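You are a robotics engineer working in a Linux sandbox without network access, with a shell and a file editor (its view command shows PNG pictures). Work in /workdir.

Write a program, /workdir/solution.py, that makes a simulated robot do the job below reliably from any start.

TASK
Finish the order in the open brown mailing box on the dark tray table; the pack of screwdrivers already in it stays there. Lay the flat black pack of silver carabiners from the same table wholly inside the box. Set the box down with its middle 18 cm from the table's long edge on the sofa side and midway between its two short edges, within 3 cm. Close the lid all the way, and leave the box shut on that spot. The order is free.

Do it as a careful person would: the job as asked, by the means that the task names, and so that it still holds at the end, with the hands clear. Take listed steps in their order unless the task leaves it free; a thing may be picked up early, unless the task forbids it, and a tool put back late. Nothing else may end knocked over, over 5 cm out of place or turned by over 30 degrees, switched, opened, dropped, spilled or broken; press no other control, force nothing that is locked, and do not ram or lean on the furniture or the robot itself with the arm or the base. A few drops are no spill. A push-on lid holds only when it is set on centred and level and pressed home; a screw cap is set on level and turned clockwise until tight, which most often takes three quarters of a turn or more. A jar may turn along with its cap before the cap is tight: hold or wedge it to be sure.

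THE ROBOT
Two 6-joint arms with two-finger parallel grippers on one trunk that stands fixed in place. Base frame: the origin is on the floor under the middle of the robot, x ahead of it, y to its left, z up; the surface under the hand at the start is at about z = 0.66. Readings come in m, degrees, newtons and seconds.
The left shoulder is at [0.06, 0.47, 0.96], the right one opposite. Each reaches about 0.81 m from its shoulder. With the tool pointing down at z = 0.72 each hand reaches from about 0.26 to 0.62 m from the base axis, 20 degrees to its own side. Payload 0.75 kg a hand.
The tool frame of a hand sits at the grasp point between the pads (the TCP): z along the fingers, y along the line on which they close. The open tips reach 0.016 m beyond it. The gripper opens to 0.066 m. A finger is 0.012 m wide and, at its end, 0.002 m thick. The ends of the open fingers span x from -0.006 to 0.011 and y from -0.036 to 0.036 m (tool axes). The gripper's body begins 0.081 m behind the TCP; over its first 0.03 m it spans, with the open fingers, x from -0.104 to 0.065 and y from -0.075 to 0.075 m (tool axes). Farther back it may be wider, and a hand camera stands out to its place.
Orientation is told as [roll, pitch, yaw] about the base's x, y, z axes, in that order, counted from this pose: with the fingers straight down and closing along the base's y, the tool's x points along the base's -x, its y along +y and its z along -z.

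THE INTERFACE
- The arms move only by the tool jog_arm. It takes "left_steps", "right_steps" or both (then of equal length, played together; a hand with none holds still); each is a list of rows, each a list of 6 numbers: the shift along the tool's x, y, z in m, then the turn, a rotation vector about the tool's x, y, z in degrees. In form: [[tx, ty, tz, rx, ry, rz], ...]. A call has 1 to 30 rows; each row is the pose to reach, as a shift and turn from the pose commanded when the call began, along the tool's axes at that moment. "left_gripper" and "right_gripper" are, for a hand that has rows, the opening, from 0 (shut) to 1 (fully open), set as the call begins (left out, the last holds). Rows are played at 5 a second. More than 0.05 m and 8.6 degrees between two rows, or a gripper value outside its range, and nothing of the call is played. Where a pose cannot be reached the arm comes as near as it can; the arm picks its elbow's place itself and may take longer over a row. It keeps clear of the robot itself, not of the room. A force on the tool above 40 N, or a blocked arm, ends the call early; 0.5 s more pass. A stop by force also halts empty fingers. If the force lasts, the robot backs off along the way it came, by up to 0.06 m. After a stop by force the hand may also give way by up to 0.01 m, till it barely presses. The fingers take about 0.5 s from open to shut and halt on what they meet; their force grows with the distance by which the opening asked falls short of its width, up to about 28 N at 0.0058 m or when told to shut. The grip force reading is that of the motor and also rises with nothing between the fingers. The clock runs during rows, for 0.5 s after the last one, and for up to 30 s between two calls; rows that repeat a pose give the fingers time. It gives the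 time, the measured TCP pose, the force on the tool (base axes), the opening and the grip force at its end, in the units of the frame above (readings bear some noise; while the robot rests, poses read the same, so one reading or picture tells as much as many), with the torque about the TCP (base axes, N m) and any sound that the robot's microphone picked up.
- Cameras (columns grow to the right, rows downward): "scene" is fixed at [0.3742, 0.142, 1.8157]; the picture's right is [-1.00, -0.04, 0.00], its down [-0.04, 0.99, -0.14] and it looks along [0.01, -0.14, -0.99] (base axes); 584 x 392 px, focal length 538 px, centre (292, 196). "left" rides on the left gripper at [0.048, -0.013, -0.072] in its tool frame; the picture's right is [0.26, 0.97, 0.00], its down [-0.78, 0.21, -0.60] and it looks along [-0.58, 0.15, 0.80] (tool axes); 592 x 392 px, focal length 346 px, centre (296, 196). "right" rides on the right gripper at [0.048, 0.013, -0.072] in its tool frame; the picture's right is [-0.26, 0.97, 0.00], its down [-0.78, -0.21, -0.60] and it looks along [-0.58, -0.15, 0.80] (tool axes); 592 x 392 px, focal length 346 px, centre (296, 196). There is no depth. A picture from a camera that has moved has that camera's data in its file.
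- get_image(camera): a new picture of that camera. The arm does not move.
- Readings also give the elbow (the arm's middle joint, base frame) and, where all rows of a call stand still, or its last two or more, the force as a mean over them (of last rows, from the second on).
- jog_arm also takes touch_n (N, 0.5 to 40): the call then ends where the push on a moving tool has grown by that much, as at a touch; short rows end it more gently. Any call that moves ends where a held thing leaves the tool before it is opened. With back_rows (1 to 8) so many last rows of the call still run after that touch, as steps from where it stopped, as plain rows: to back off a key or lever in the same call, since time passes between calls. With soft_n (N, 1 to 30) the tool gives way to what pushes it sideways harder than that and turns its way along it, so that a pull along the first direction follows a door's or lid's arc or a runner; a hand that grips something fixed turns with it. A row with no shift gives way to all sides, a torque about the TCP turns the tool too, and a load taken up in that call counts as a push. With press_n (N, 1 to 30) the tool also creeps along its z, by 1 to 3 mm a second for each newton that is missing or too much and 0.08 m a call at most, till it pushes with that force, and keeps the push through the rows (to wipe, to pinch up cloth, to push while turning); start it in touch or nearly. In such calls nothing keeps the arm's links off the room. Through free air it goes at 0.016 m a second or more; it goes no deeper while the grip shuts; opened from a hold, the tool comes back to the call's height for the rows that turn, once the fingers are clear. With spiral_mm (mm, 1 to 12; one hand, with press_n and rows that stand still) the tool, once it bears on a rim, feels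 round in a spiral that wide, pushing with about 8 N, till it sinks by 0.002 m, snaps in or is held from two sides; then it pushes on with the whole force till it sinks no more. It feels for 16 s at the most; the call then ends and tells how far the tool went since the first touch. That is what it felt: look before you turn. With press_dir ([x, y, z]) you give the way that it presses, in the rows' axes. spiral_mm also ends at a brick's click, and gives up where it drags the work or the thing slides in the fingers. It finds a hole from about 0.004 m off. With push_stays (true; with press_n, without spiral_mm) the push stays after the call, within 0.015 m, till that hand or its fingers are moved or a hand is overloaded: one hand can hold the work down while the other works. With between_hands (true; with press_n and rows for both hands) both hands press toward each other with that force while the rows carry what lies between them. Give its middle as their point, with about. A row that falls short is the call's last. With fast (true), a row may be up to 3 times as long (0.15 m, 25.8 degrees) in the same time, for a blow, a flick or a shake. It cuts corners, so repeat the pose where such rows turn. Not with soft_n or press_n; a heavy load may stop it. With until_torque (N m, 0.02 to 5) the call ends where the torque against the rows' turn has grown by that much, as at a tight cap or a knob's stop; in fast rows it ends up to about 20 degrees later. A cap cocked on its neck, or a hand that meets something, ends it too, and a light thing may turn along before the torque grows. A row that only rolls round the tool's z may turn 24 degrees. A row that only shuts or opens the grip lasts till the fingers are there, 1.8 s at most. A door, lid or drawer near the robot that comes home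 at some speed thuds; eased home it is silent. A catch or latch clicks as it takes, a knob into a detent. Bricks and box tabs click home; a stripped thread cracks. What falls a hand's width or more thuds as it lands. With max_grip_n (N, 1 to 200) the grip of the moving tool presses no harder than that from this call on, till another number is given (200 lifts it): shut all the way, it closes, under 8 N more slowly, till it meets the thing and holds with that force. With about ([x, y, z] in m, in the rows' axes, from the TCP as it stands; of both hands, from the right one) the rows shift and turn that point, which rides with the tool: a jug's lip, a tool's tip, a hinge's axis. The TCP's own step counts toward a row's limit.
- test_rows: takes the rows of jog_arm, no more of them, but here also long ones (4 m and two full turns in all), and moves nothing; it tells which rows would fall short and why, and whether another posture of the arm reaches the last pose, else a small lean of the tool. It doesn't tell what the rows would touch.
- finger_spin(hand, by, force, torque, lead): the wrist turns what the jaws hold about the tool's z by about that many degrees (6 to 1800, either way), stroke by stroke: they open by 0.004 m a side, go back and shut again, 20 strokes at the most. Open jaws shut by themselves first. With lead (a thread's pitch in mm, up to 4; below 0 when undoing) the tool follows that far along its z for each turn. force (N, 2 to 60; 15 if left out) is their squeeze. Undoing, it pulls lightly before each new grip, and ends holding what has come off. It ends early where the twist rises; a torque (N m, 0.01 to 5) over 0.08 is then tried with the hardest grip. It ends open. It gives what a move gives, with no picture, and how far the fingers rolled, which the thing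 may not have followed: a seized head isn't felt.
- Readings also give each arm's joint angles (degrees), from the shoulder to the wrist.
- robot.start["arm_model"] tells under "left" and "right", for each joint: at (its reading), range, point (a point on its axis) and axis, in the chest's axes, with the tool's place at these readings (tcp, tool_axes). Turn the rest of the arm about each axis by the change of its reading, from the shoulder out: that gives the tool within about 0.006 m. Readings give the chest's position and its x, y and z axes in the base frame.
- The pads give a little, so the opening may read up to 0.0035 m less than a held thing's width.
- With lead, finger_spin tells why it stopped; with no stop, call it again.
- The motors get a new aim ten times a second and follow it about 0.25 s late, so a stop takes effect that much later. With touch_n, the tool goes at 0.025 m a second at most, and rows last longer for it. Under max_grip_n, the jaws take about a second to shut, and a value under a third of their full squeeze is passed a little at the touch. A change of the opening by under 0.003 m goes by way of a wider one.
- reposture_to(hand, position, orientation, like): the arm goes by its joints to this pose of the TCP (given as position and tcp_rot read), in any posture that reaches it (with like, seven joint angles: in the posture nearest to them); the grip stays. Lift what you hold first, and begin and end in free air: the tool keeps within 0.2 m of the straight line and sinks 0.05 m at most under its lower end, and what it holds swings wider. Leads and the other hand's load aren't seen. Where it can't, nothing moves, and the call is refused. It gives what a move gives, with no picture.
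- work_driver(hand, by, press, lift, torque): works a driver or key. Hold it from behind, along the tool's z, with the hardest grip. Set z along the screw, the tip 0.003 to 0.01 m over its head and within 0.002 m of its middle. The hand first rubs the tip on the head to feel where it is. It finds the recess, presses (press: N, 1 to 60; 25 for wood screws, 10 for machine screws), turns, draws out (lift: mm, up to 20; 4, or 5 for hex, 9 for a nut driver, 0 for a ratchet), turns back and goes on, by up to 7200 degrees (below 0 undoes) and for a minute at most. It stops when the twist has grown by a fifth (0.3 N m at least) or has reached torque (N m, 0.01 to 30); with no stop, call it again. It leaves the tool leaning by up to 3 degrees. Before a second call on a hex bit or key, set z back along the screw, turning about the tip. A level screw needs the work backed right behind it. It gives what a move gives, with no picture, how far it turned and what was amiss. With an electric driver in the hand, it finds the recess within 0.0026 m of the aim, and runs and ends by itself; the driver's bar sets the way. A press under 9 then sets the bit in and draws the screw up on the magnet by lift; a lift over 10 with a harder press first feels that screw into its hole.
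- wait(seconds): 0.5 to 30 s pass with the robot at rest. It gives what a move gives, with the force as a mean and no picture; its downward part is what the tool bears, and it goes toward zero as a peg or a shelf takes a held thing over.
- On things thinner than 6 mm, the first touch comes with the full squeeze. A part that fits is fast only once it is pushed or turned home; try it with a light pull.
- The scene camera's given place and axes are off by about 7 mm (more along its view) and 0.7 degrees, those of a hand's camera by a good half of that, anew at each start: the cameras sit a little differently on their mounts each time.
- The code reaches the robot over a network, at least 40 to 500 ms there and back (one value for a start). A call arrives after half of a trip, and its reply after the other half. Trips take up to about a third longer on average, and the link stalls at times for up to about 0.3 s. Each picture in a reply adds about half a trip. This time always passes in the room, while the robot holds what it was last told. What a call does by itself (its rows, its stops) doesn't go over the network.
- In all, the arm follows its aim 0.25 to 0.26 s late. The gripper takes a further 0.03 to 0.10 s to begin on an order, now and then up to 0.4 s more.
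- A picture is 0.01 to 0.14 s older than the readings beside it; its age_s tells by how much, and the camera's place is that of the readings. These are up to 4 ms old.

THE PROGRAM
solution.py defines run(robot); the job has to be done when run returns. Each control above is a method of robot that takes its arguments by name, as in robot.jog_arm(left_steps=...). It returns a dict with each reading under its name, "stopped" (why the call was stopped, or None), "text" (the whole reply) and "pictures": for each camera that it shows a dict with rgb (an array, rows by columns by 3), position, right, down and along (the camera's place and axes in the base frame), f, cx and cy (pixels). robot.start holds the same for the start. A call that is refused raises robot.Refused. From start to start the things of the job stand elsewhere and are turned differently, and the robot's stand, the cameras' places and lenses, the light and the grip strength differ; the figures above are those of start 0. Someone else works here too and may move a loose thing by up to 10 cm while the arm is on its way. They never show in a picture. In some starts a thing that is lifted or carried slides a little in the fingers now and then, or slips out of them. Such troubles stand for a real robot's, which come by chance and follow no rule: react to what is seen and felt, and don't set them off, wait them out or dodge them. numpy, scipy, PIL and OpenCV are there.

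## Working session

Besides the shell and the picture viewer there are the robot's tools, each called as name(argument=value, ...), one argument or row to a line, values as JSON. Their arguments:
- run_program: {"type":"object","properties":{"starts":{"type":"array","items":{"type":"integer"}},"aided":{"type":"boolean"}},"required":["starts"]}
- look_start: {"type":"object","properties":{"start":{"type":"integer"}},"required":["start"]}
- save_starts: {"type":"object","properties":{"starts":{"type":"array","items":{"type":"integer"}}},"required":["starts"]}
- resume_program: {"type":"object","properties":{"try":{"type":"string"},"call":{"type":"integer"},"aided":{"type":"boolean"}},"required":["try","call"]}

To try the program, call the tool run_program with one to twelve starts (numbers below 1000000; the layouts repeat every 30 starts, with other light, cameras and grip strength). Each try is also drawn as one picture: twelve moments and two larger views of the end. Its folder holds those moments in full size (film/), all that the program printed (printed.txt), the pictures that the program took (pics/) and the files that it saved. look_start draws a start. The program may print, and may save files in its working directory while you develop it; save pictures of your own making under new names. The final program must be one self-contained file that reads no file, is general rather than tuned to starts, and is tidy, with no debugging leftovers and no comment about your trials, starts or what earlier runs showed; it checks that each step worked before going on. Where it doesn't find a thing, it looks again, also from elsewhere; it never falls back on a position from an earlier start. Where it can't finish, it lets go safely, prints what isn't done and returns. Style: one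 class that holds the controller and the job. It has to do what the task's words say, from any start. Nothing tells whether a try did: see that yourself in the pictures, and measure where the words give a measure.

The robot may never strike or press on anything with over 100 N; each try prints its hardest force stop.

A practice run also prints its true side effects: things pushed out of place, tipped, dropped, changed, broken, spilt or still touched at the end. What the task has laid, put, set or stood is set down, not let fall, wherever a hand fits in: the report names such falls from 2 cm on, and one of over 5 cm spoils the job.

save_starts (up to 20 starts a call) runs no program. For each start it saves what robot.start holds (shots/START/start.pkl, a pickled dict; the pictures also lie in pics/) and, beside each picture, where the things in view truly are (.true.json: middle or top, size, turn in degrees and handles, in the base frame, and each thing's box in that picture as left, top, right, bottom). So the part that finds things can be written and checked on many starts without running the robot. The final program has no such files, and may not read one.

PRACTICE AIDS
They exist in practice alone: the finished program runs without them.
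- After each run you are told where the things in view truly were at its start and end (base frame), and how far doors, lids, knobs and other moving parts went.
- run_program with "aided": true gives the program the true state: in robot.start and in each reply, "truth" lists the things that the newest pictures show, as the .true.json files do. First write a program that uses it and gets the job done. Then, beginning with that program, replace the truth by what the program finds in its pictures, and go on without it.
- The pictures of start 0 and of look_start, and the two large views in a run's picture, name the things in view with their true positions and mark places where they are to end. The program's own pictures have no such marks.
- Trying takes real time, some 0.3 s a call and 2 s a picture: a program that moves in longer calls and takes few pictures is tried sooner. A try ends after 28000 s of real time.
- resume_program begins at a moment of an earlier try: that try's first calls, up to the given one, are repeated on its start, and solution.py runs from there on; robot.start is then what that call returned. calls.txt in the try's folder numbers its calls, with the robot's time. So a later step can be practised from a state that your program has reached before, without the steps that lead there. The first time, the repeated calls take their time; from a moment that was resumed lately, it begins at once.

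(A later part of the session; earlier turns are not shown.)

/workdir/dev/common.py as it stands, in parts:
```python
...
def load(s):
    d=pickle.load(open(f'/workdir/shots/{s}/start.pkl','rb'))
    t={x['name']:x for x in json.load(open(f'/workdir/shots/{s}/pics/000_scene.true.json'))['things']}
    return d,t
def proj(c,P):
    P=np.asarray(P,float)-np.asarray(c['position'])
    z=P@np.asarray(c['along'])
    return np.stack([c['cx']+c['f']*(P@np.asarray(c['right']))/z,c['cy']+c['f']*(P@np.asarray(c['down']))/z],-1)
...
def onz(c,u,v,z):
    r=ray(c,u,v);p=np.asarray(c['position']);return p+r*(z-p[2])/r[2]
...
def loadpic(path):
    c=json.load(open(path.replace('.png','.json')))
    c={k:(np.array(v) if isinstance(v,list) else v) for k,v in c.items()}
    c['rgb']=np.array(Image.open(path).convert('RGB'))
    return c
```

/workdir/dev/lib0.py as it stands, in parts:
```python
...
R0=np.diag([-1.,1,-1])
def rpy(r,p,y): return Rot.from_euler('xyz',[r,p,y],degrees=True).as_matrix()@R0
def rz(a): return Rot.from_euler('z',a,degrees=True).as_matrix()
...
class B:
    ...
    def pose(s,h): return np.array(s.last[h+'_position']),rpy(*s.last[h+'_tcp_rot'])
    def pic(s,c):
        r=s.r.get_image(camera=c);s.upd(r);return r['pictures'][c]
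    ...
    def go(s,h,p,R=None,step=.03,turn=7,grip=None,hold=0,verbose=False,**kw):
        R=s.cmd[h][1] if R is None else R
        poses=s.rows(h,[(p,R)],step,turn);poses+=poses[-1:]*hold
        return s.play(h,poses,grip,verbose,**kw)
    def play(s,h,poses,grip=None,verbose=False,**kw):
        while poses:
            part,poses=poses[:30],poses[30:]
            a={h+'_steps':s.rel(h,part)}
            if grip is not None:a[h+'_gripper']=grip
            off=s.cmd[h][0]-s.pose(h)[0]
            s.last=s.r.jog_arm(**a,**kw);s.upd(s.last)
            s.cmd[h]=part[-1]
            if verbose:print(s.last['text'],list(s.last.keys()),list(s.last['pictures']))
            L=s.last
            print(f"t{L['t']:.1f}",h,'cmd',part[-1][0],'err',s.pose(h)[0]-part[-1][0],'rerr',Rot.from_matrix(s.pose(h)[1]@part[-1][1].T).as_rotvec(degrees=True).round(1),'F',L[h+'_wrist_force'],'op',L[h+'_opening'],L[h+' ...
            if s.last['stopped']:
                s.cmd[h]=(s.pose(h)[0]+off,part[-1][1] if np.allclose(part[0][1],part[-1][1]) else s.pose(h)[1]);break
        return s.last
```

View /workdir/pics/a.png

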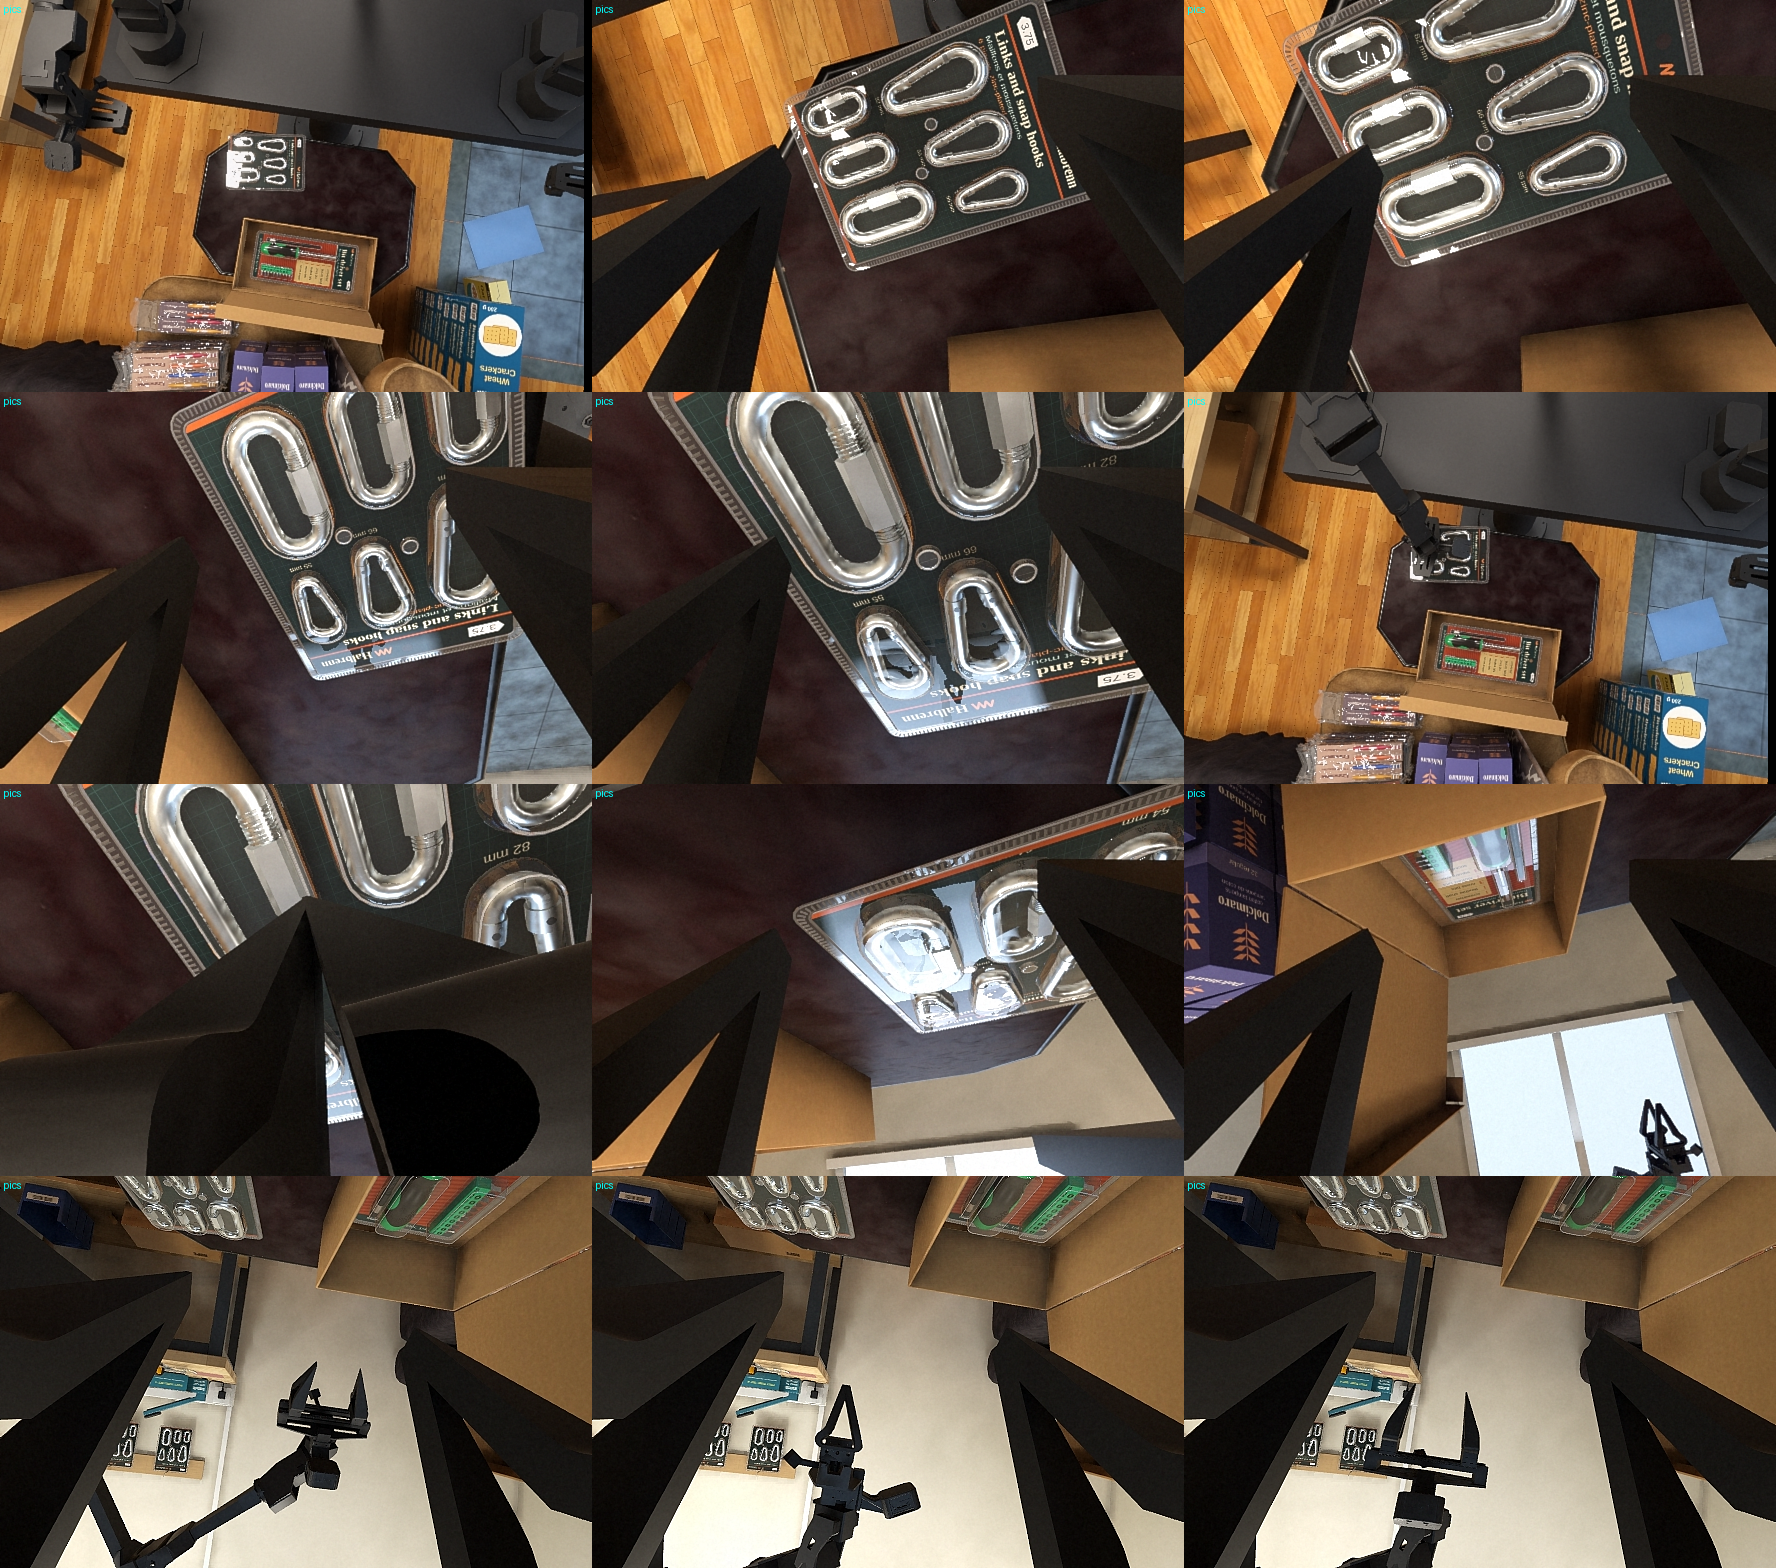

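View /workdir/runs/004_start13/film.png

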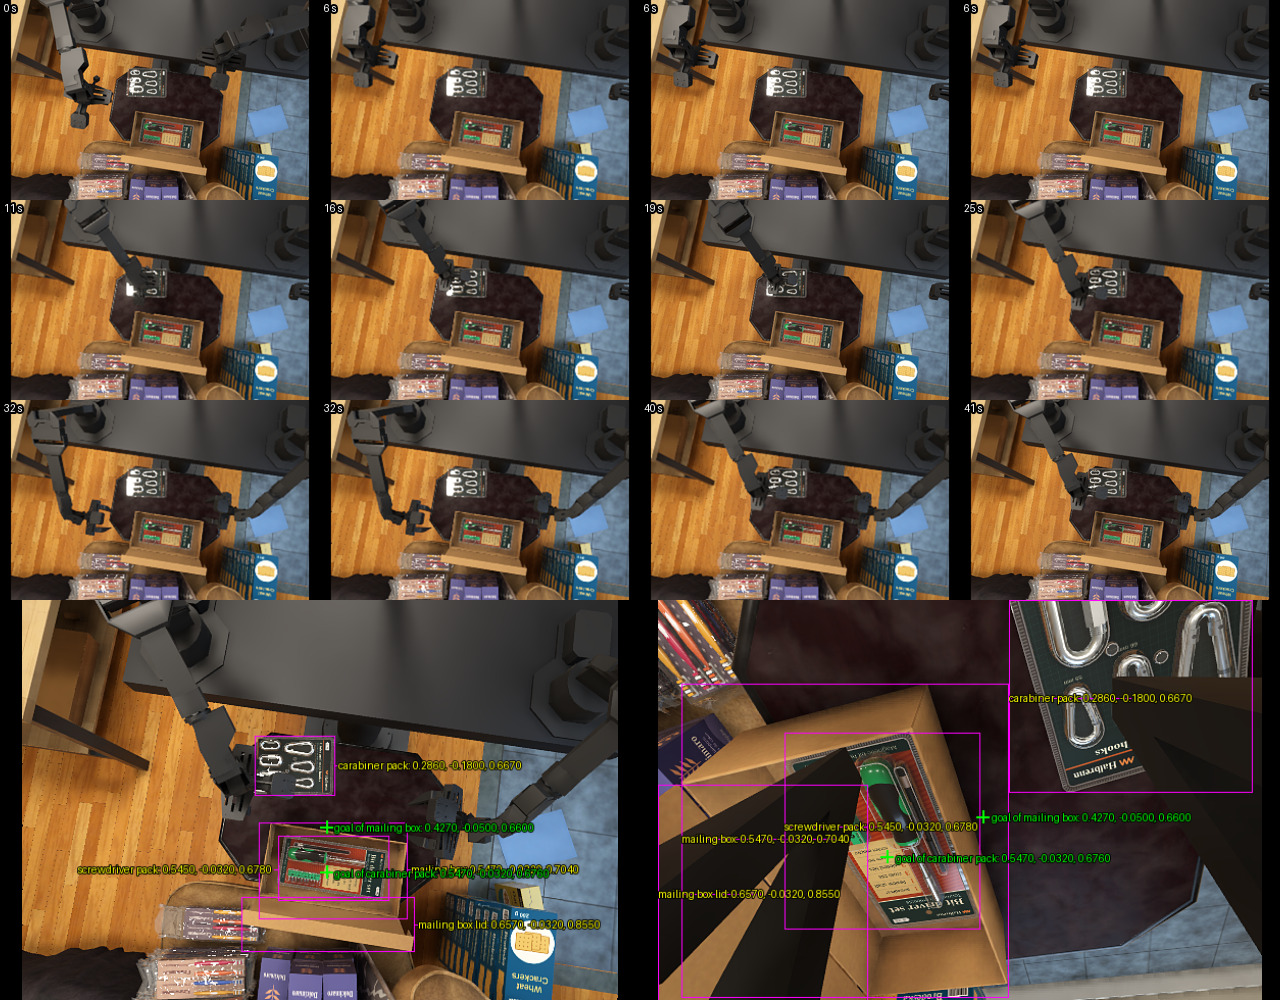

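```bash
cd /workdir/dev && python3 -c "
from common import *
W=Image.new('RGB',(1700,1100))
W.paste(Image.open('../runs/004_start13/pics/007_right.png').crop((170,0,510,290)).resize((1020,870),Image.LANCZOS),(0,0))
W.paste(Image.open('../runs/004_start13/pics/027_right.png').crop((170,250,340,392)).resize((680,568),Image.LANCZOS),(1020,0))
W.paste(Image.open('../runs/004_start13/pics/005_scene.png').crop((205,210,395,350)).resize((680,501),Image.LANCZOS),(1020,568))
W.paste(Image.open('../shots/0/pics/000_left.png').crop((0,315,340,392)).resize((1020,231),Image.LANCZOS),(0,870))
W.save('../pics/a.png')
"

```

```text
(no output)
```

View /workdir/pics/a.png

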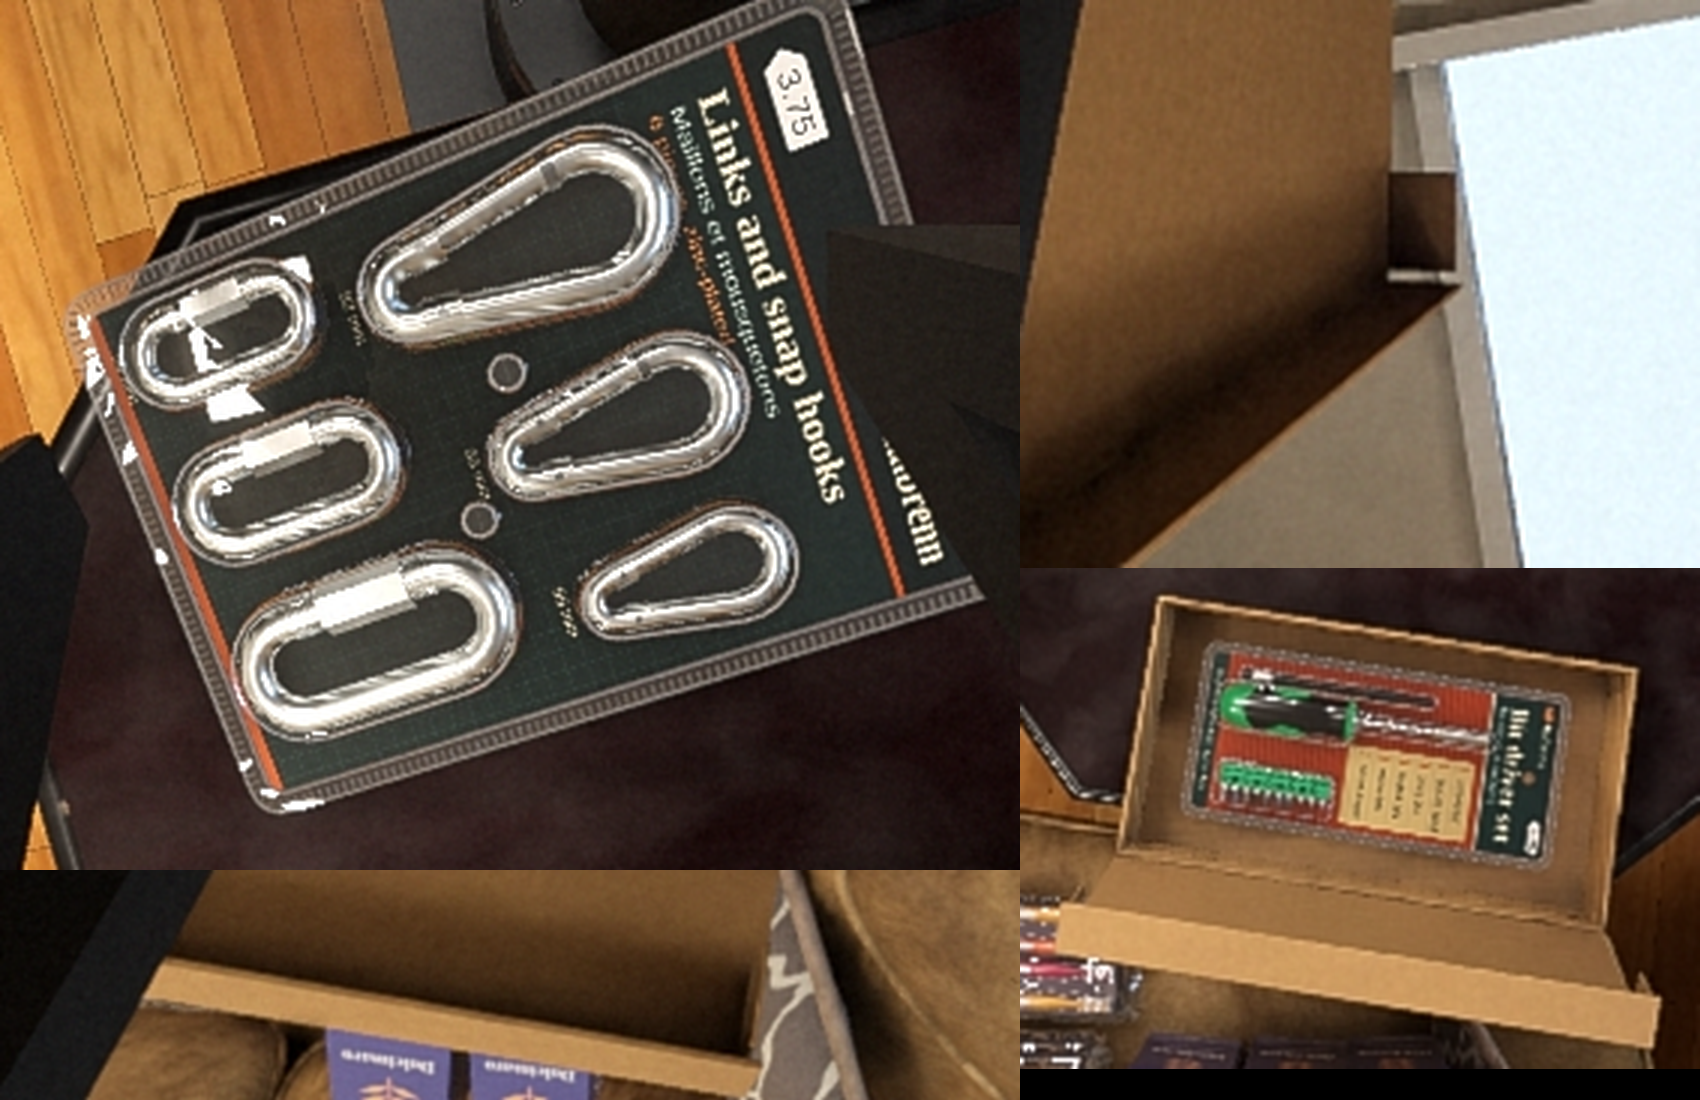

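```bash
cd /workdir/dev && cat > rect1.py <<'E'
from common import *
from scipy.optimize import least_squares
c=loadpic('../runs/004_start13/pics/007_right.png')
Z=lambda u,v:(170+u/3,v/3)
# pack frame: y towards header, x right when reading
W,L=.081,.1095
obs=[(Z(150,253),0,W),(Z(400,158),0,W),(Z(770,8),0,W),(Z(340,797),0,-W),(Z(700,688),0,-W),(Z(975,603),0,-W),(Z(88,385),1,-L),(Z(238,765),1,-L),(Z(853,30),1,L),(Z(912,220),1,L)]
def cam(x):
    R=Rot.from_rotvec(x[:3]).as_matrix()@Rot.from_euler('z',-7+x[6]*0,degrees=True).as_matrix()
    d=dict(c)
    for k in('right','down','along'):d[k]=R@c[k]
    d['position']=Rot.from_euler('z',-7,degrees=True).as_matrix()@(c['position']-[.286,-.18,.661])+x[3:6]
    return d
print([onz(cam(np.zeros(7)),*o[0],0).round(3) for o in obs])
r=least_squares(lambda x:[(onz(cam(x),*o[0],0)[o[1]]-(o[2] if o[1] else -o[2]))*1000 for o in obs],np.zeros(7))
print(np.degrees(r.x[:3]),r.x[3:],r.fun.round(2))
d=cam(r.x);print(d['position'])
out=[]
for z in (0,.007):
    xs=np.arange(-.09,.09,.00025);ys=np.arange(.12,-.12,-.00025)
    X,Y=np.meshgrid(xs,ys);uv=proj(d,np.stack([X,Y,X*0+z],-1)).astype(np.float32)-.5
    im=cv2.remap(c['rgb'],uv[...,0],uv[...,1],cv2.INTER_CUBIC)
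    for x in range(-80,81,20):
        for y in range(-100,101,20):
            cv2.drawMarker(im,(360+4*x,480-4*y),(0,255,0) if x or y else (255,0,0),0,7)
    out.append(im)
Image.fromarray(np.hstack(out)).save('../pics/a.png')
E
python3 rect1.py
python3 -c "
from common import *
out=[]
for h in ('left','right'):
    ims=np.array([load(s)[0]['pictures'][h]['rgb'].max(-1)>45 for s in range(40)]).mean(0)
    out.append((ims**.5*255).astype(np.uint8))
Image.fromarray(np.hstack(out)).save('../pics/b.png')
"
```

```text
[array([-0.093, -0.072,  0.   ]), array([-0.091,  0.005,  0.   ]), array([-0.089,  0.108,  0.   ]), array([ 0.078, -0.075,  0.   ]), array([0.079, 0.036, 0.   ]), array([0.079, 0.113, 0.   ]), array([-0.065, -0.104,  0.   ]), array([ 0.059, -0.102,  0.   ]), array([-0.076,  0.125,  0.   ]), array([-0.025,  0.126,  0.   ])]
[ 1.48692133 -1.68305348  0.4402336 ] [-0.00281729 -0.01935342 -0.0129666   0.        ] [-0.92  0.34 -0.07 -0.17  0.43  0.38 -0.36  0.85 -0.91  0.42]
[-0.00904093 -0.00932016  0.2882334 ]
```

View /workdir/pics/a.png

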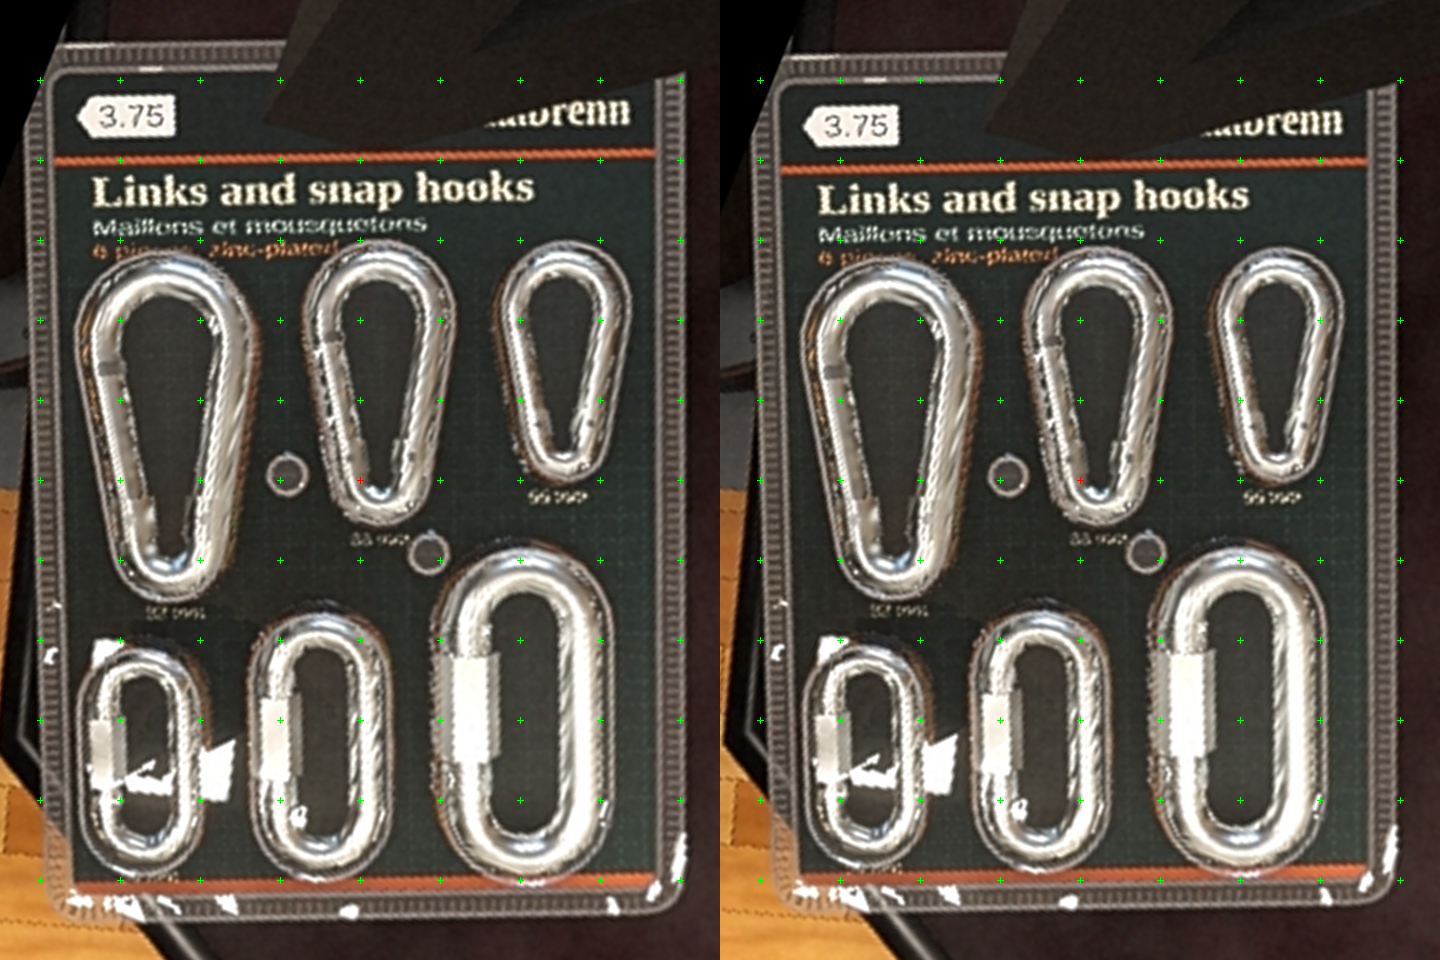

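View /workdir/pics/b.png

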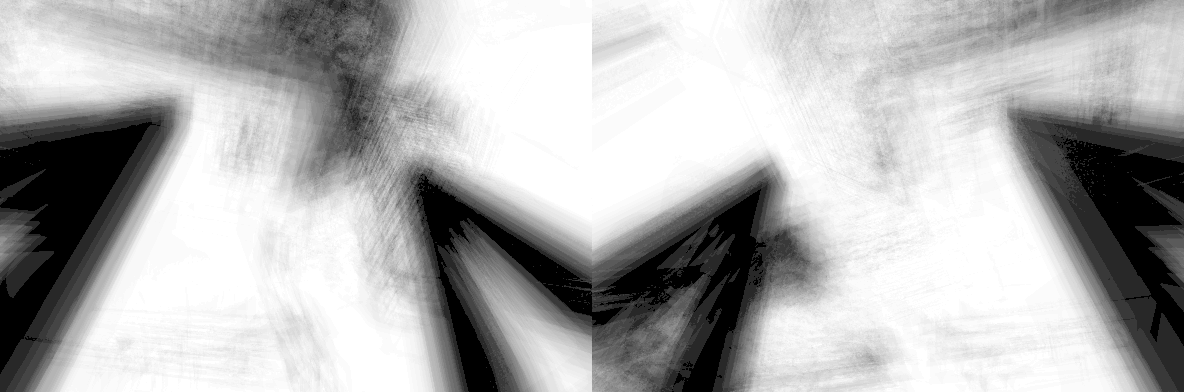

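```bash
cd /workdir/dev && cat > vis0.py <<'E'
RINGS=np.array([(-47.5,33,16,-14.5,7.5,8),(5,38.5,13.2,1,6,6.4),(50,40.5,11,8.5,5,5.4),(-53.5,-56,9.7,-82,9.7,5),(-9.5,-50,11.3,-81,11.3,6),(41,-37.5,13.8,-78,13.8,8)])/1000
def unit(v): return v/np.linalg.norm(v,axis=-1,keepdims=True)
def project(c,P):
    P=(P-c['position'])@np.array([c['right'],c['down'],c['along']]).T
    return P[...,:2]/np.maximum(P[...,2:],1e-3)*c['f']+[c['cx']-.5,c['cy']-.5]
def sample(im,uv):
    uv=uv.astype(np.float32)
    return cv2.remap(im,uv,None,cv2.INTER_LINEAR,borderMode=cv2.BORDER_CONSTANT,borderValue=(np.nan,)*4)
def ring_line(x,y1,r1,y2,r2,step=.003):
    a=np.linspace(0,2*np.pi,361);top=np.sin(a)>-(r1-r2)/(y1-y2)
    p=np.stack([x+np.where(top,r1,r2)*np.cos(a),np.where(top,y1+r1*np.sin(a),y2+r2*np.sin(a))],1)
    p=np.vstack([p,p[:1]])
    s=np.r_[0,np.cumsum(np.linalg.norm(np.diff(p,axis=0),axis=1))]
    t=np.linspace(0,s[-1],int(s[-1]/step),endpoint=False)
    return np.stack([np.interp(t,s,p[:,0]),np.interp(t,s,p[:,1])],1)
def pack_pairs(eye,gap,rings=None):
    """bright and dark points"""
    A,Bk=[],[]
    for *g,d in (RINGS if rings is None else rings):
        p=ring_line(*g);p=np.c_[p,np.full(len(p),.001+.7*d)]
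        t=np.roll(p,-1,0)-np.roll(p,1,0);n=unit(np.cross(t,eye-p))
        for sg in(1,-1):
            A.append(p+sg*n*max(d/2-gap,0));Bk.append(p+sg*n*(d/2+gap))
    for y,w in((.0805,.0022),(-.0995,.003)):
        x=np.arange(-.072,.073,.004)
        for sg in(1,-1) if y>0 else (1,):
            A.append(np.c_[x,x*0+y+sg*max(w/2-gap,0),x*0+.001]);Bk.append(np.c_[x,x*0+y+sg*(w/2+gap),x*0+.001])
    x=np.arange(-.066,-.045,.003)
    for sg in(1,-1):
        A.append(np.c_[x,x*0+.0915+sg*(.005-min(gap,.0015)),x*0+.001]);Bk.append(np.c_[x,x*0+.0915+sg*(.005+gap),x*0+.001])
    return np.vstack(A),np.vstack(Bk)
def search(score,spread,rng,rounds=14,n=300):
    mean=np.zeros(len(spread));cov=np.diag(np.square(spread));best=mean
    for _ in range(rounds):
        x=rng.multivariate_normal(mean,cov,n);x[0]=best;x[1]=mean
        v=score(x);o=np.argsort(-v);best=x[o[0]];e=x[o[:n//8]]
        cov=.35*cov+.65*(e-mean).T@(e-mean)/len(e);mean=e.mean(0)
    return best,v[o[0]]
FINGERS=[[(0,100),(190,75),(205,110),(60,392),(0,392)],[(395,180),(415,140),(592,240),(592,392),(435,392)]]
def finger_mask(hand,shape):
    m=np.zeros(shape,np.uint8)
    if hand!='scene': cv2.fillPoly(m,[np.array(f) for f in FINGERS],1)
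    return (m[:,::-1] if hand=='right' else m)>0
def fit_pack(c,cam,p,R,shift=.012,turn=3,tilt=3):
    rng=np.random.default_rng(0)
    g=np.log(c['rgb'].max(-1).astype(np.float32)+20)
    dist=np.linalg.norm(c['position']-p);px=dist/c['f']
    hidden=finger_mask(cam,g.shape)
    for gap,k in((.005,1),(.003,.35),(.0015,.12)):
        gap=max(gap,px)
        im=cv2.GaussianBlur(g,(0,0),max(.5,.45*gap/px));im[hidden]=np.nan
        A,Bk=pack_pairs(R.T@(c['position']-p),gap)
        pts=np.vstack([A,Bk])@R.T
        def vals(x):
            W=pts@Rot.from_rotvec(x[:,3:]).as_matrix().transpose(0,2,1)+(p+x[:,:3])[:,None]
            v=sample(im,project(c,W));return np.tanh(2*(v[:,:len(A)]-v[:,len(A):]))
        x,v=search(lambda x:np.nansum(vals(x),1),np.r_[[shift*k]*3,np.radians([tilt,tilt,turn])*k**.6],rng)
        fin=vals(x[None])[0]
        p,R=p+x[:3],Rot.from_rotvec(x[3:]).as_matrix()@R
    return p,R,np.nanmean(fin),np.isfinite(fin).mean()
def draw_pack(c,p,R,sc=1):
    im=cv2.resize(c['rgb'],None,fx=sc,fy=sc,interpolation=cv2.INTER_CUBIC)
    A,_=pack_pairs(R.T@(c['position']-p),0)
    for u in project(c,A@R.T+p): cv2.circle(im,tuple(((u+.5)*sc-.5).round().astype(int)),1,(255,0,0),-1)
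    o=np.array([[-1,-1,0],[1,-1,0],[1,1,0],[-1,1,0]])*[.081,.1095,0]
    cv2.polylines(im,[((project(c,o@R.T+p)+.5)*sc).astype(np.int32)],True,(0,255,0),1)
    return im
E
cat > t1.py <<'E'
from common import *
import time
exec(open('lib0.py').read());exec(open('vis0.py').read())
out=[]
for n in ('005_scene','007_right','010_right','016_right','018_right','023_right'):
    c=loadpic(f'../runs/004_start13/pics/{n}.png');t=time.time()
    p,R,v,seen=fit_pack(c,n[4:],np.array([.286,-.18,.66]),rz(7))
    print(n,p,Rot.from_matrix(R).as_euler('xyz',degrees=True),v,seen,time.time()-t)
    out.append(draw_pack(c,p,R)[:,:584])
Image.fromarray(np.vstack([np.hstack(out[:3]),np.hstack(out[3:])])).save('../pics/a.png')
E
python3 t1.py
```

```text
005_scene [ 0.2739 -0.1652  0.6575] [-4.833  -0.9067  7.2866] 0.632345 1.0 0.7798869609832764
007_right [ 0.2793 -0.1695  0.6699] [-2.4861  4.1526  5.8799] 0.721444 0.8818316100443131 0.7720992565155029
010_right [ 0.2801 -0.172   0.6709] [-1.1599  4.2363  5.9603] 0.6849798 0.7459379615952733 0.8133788108825684
016_right [ 0.2769 -0.1871  0.6694] [0.9008 2.1405 6.6827] 0.5753703 0.6691285081240768 0.7946019172668457
018_right [ 0.2792 -0.188   0.6688] [-1.3978  1.3906  6.2924] 0.55748 0.568685376661743 0.8135008811950684
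023_right [ 0.2993 -0.1918  0.6771] [2.9031 0.7179 7.2398] 0.21983497 0.6484490398818316 0.7774052619934082
```

View /workdir/pics/a.png

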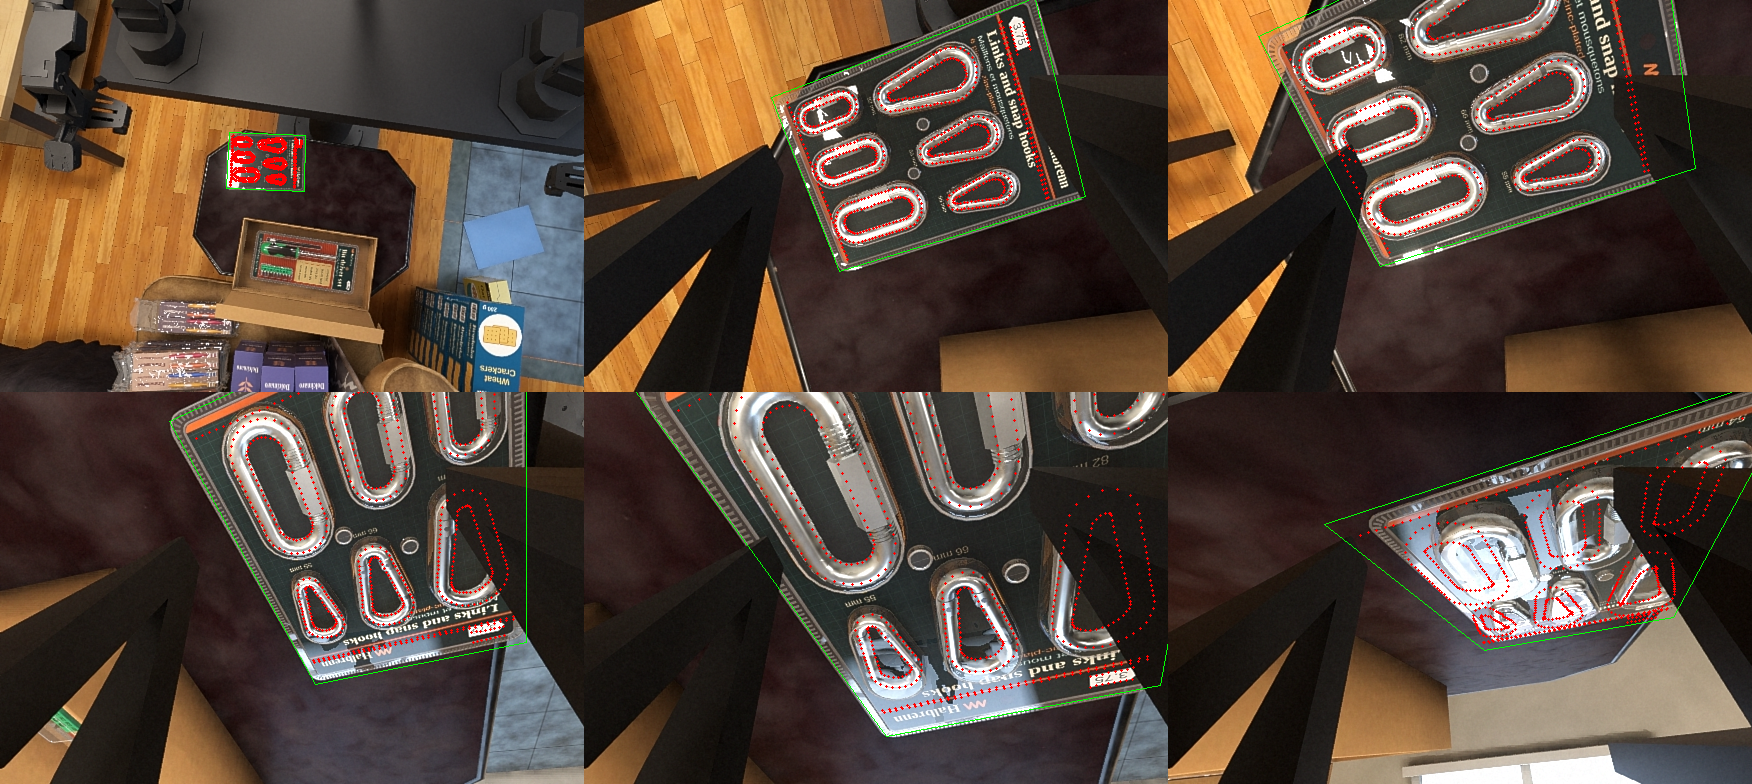

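```bash
cd /workdir/dev && cat >> lib0.py <<'E'
    def reach(s,h,p,R,tol=.0015,n=3,**kw):
        for i in range(n):
            m,M=s.pose(h)
            if i and np.linalg.norm(p-m)<tol: break
            s.go(h,s.cmd[h][0]+p-m,R,**kw)
    def tp(s,tag=''):
        print(tag,{k[:9]+k[-3:]:(v.get('centre'),v.get('yaw'),v.get('tilt'),v.get('foot_top_z'),v.get('now')) for k,v in s.truth.items() if 'table' not in k and 'tape' not in k})
E
sed -i "s/,'q',L\[h+'_joint angles'\]//" lib0.py
cat > e2.py <<'E'
def eul(R): return Rot.from_matrix(R).as_euler('xyz',degrees=True).round(1)
def run(robot):
    b=B(robot);h='right'
    b.go('left',[.33,.42,1.05],rpy(0,0,0))
    for G,op in (([.005,.010],.046),([-.0095,-.056],.043)):
        t=b.truth['carabiner pack']
        p=np.array(t['centre'])-[0,0,.007];R=rz(t['yaw'])
        sg=-90 if G[1]>0 else 90
        def aim(z): return p+R@[G[0],G[1],z+.016],R@rpy(0,0,sg)
        def look(**k):
            c=b.pic(h);q,Q,v,seen=fit_pack(c,h,p,R,**k);m,M=b.pose(h)
            print('FIT',q,eul(Q),round(v,2),round(seen,2),'tip in pack',Q.T@(m+M[:,2]*.016-q),eul(Q.T@M@R0))
            return q,Q
        b.go(h,*aim(.09),grip=1)
        p,R=look(shift=.015)
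        b.reach(h,*aim(.03))
        p,R=look(shift=.006)
        b.reach(h,*aim(.016),grip=op/.066)
        p,R=look(shift=.004,tilt=1.5)
        b.reach(h,*aim(.013))
        for i in range(4):
            b.go(h,b.cmd[h][0]-[0,0,.006],step=.004)
            look(shift=.004,tilt=1.5)
        b.go(h,b.cmd[h][0],grip=0,hold=4)
        p,R=look(shift=.004,tilt=1.5)
        for dz in (.03,.04):
            m=b.pose(h)[0]
            b.go(h,b.cmd[h][0]+[0,0,dz],step=.006)
            p=p+b.pose(h)[0]-m
            p,R=look(shift=.004,tilt=4);b.tp()
        b.last=robot.wait(seconds=10);b.pic('scene');b.tp()
        b.go(h,b.cmd[h][0]-[0,0,.062],step=.008)
        b.go(h,b.cmd[h][0],grip=op/.066,hold=3)
        b.go(h,b.cmd[h][0]+[0,0,.1]);b.pic('scene');b.tp()
E
cat lib0.py vis0.py e2.py > ../solution.py
```

```text
(no output)
```

run_program(
  starts=[13],
  aided=true,
)

```text
start 13: the program ran to its end; ended at 100 s after 64 calls; force stops 0; side effects: screwdriver pack tipped; mailer tipped; picture: runs/005_start13/film.png
truly, at the start (base frame, m): carabiner pack middle [0.286, -0.18, 0.667], turned 7.0 degrees; mailing box middle [0.547, -0.032, 0.704], turned -90.0 degrees; tray table top [0.407, -0.05, 0.66], turned -90.0 degrees; mailing box lid middle [0.657, -0.032, 0.855], turned to 100.0 degrees (shut 0.0, open 100.0)
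truly, at the end (base frame, m): carabiner pack middle [0.286, -0.17, 0.667], turned 7.0 degrees; mailing box middle [0.709, -0.008, 0.592], turned -82.0 degrees; tray table top [0.407, -0.05, 0.66], turned -90.0 degrees; mailing box lid middle [0.789, -0.002, 0.635], turned to 26.3 degrees (shut 0.0, open 100.0); screwdriver pack middle [0.697, -0.016, 0.558], turned 21.0 degrees; tampon box middle [0.895, -0.051, 0.672], turned -84.0 degrees; tampon box middle [0.885, 0.034, 0.672], turned -82.0 degrees
truly, parts that move: mailing box lid turns from 0 (shut) to 100 (open) degrees: 100 at the start, 26.3 to 100 on the way, 26.3 at the end
0 None
FIT [ 0.2122 -0.2709  0.5916] [ 49.6  23.9 -12.4] 0.35 0.76 tip in pack [ 0.1996  0.2831 -0.0309] [  41.   -36.  -118.4]
 {'carabinerack': ([0.286, -0.17, 0.667], 7.0, 0, [0.66, 0.673], None), 'mailing bbox': ([0.709, -0.008, 0.592], -82.0, 64, [0.47, 0.713], None), 'mailing blid': ([0.789, -0.002, 0.635], None, None, None, 26.3), 'screwdrivack': ([0.697, -0.016, 0.558], 21.0, 64, [0.477, 0.639], None), 'tampon bobox': ([0.88, 0.037, 0.537], -80.0, 0, [0.47, 0.605], None), 'travel todle': ([0.776, -0.374, 0.492], -84.0, 0, [0.47, 0.514], None)}
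t81.8 right cmd [-1.3806 -1.4382  0.3371] err [1.877  1.3164 0.404 ] rerr [-36.7   0.5 157.7] F [23.1, 17.9, -6.0] op 0.0 25.9 None
FIT [ 0.0598 -0.3483  0.5383] [ 33.2  44.5 -40.1] 0.36 0.95 tip in pack [ 0.003   0.5251 -0.0276] [ 40.7 -35.7 -87.6]
 {'carabinerack': ([0.286, -0.17, 0.667], 7.0, 0, [0.66, 0.673], None), 'mailing bbox': ([0.709, -0.008, 0.592], -82.0, 64, [0.47, 0.713], None), 'mailing blid': ([0.789, -0.002, 0.635], None, None, None, 26.3), 'screwdrivack': ([0.697, -0.016, 0.558], 21.0, 64, [0.477, 0.639], None), 'tampon bobox': ([0.885, 0.034, 0.672], -82.0, 0, [0.605, 0.74], None), 'travel todle': ([0.776, -0.374, 0.492], -84.0, 0, [0.47, 0.514], None)}
 {'carabinerack': ([0.286, -0.17, 0.667], 7.0, 0, [0.66, 0.673], None), 'mailing bbox': ([0.709, -0.008, 0.592], -82.0, 64, [0.47, 0.713], None), 'mailing blid': ([0.789, -0.002, 0.635], None, None, None, 26.3), 'screwdrivack': ([0.697, -0.016, 0.558], 21.0, 64, [0.477, 0.639], None), 'tampon bobox': ([0.885, 0.034, 0.672], -82.0, 0, [0.605, 0.74], None), 'travel todle': ([0.776, -0.374, 0.492], -84.0, 0, [0.47, 0.514], None)}
t96.1 right cmd [-1.3806 -1.4382  0.2751] err [1.9068 1.3201 0.4297] rerr [-38.3  -1.2 157. ] F [-26.0, -18.7, 5.4] op 0.0 25.4 None
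t98.6 right cmd [-1.3806 -1.4382  0.2751] err [1.9075 1.3203 0.4291] rerr [-38.3  -1.5 156.9] F [7.3, 5.7, 0.2] op 0.0429 0.0 None
t100.1 right cmd [-1.3806 -1.4382  0.3751] err [1.8622 1.3224 0.4024] rerr [-37.2  -0.2 157.2] F [19.5, 14.8, -6.7] op 0.0429 0.1 None
 {'carabinerack': ([0.286, -0.17, 0.667], 7.0, 0, [0.66, 0.673], None), 'mailing bbox': ([0.709, -0.008, 0.592], -82.0, 64, [0.47, 0.713], None), 'mailing blid': ([0.789, -0.002, 0.635], None, None, None, 26.3), 'screwdrivack': ([0.697, -0.016, 0.558], 21.0, 64, [0.477, 0.639], None), 'tampon bobox': ([0.885, 0.034, 0.672], -82.0, 0, [0.605, 0.74], None), 'travel todle': ([0.776, -0.374, 0.492], -84.0, 0, [0.47, 0.514], None)}
```

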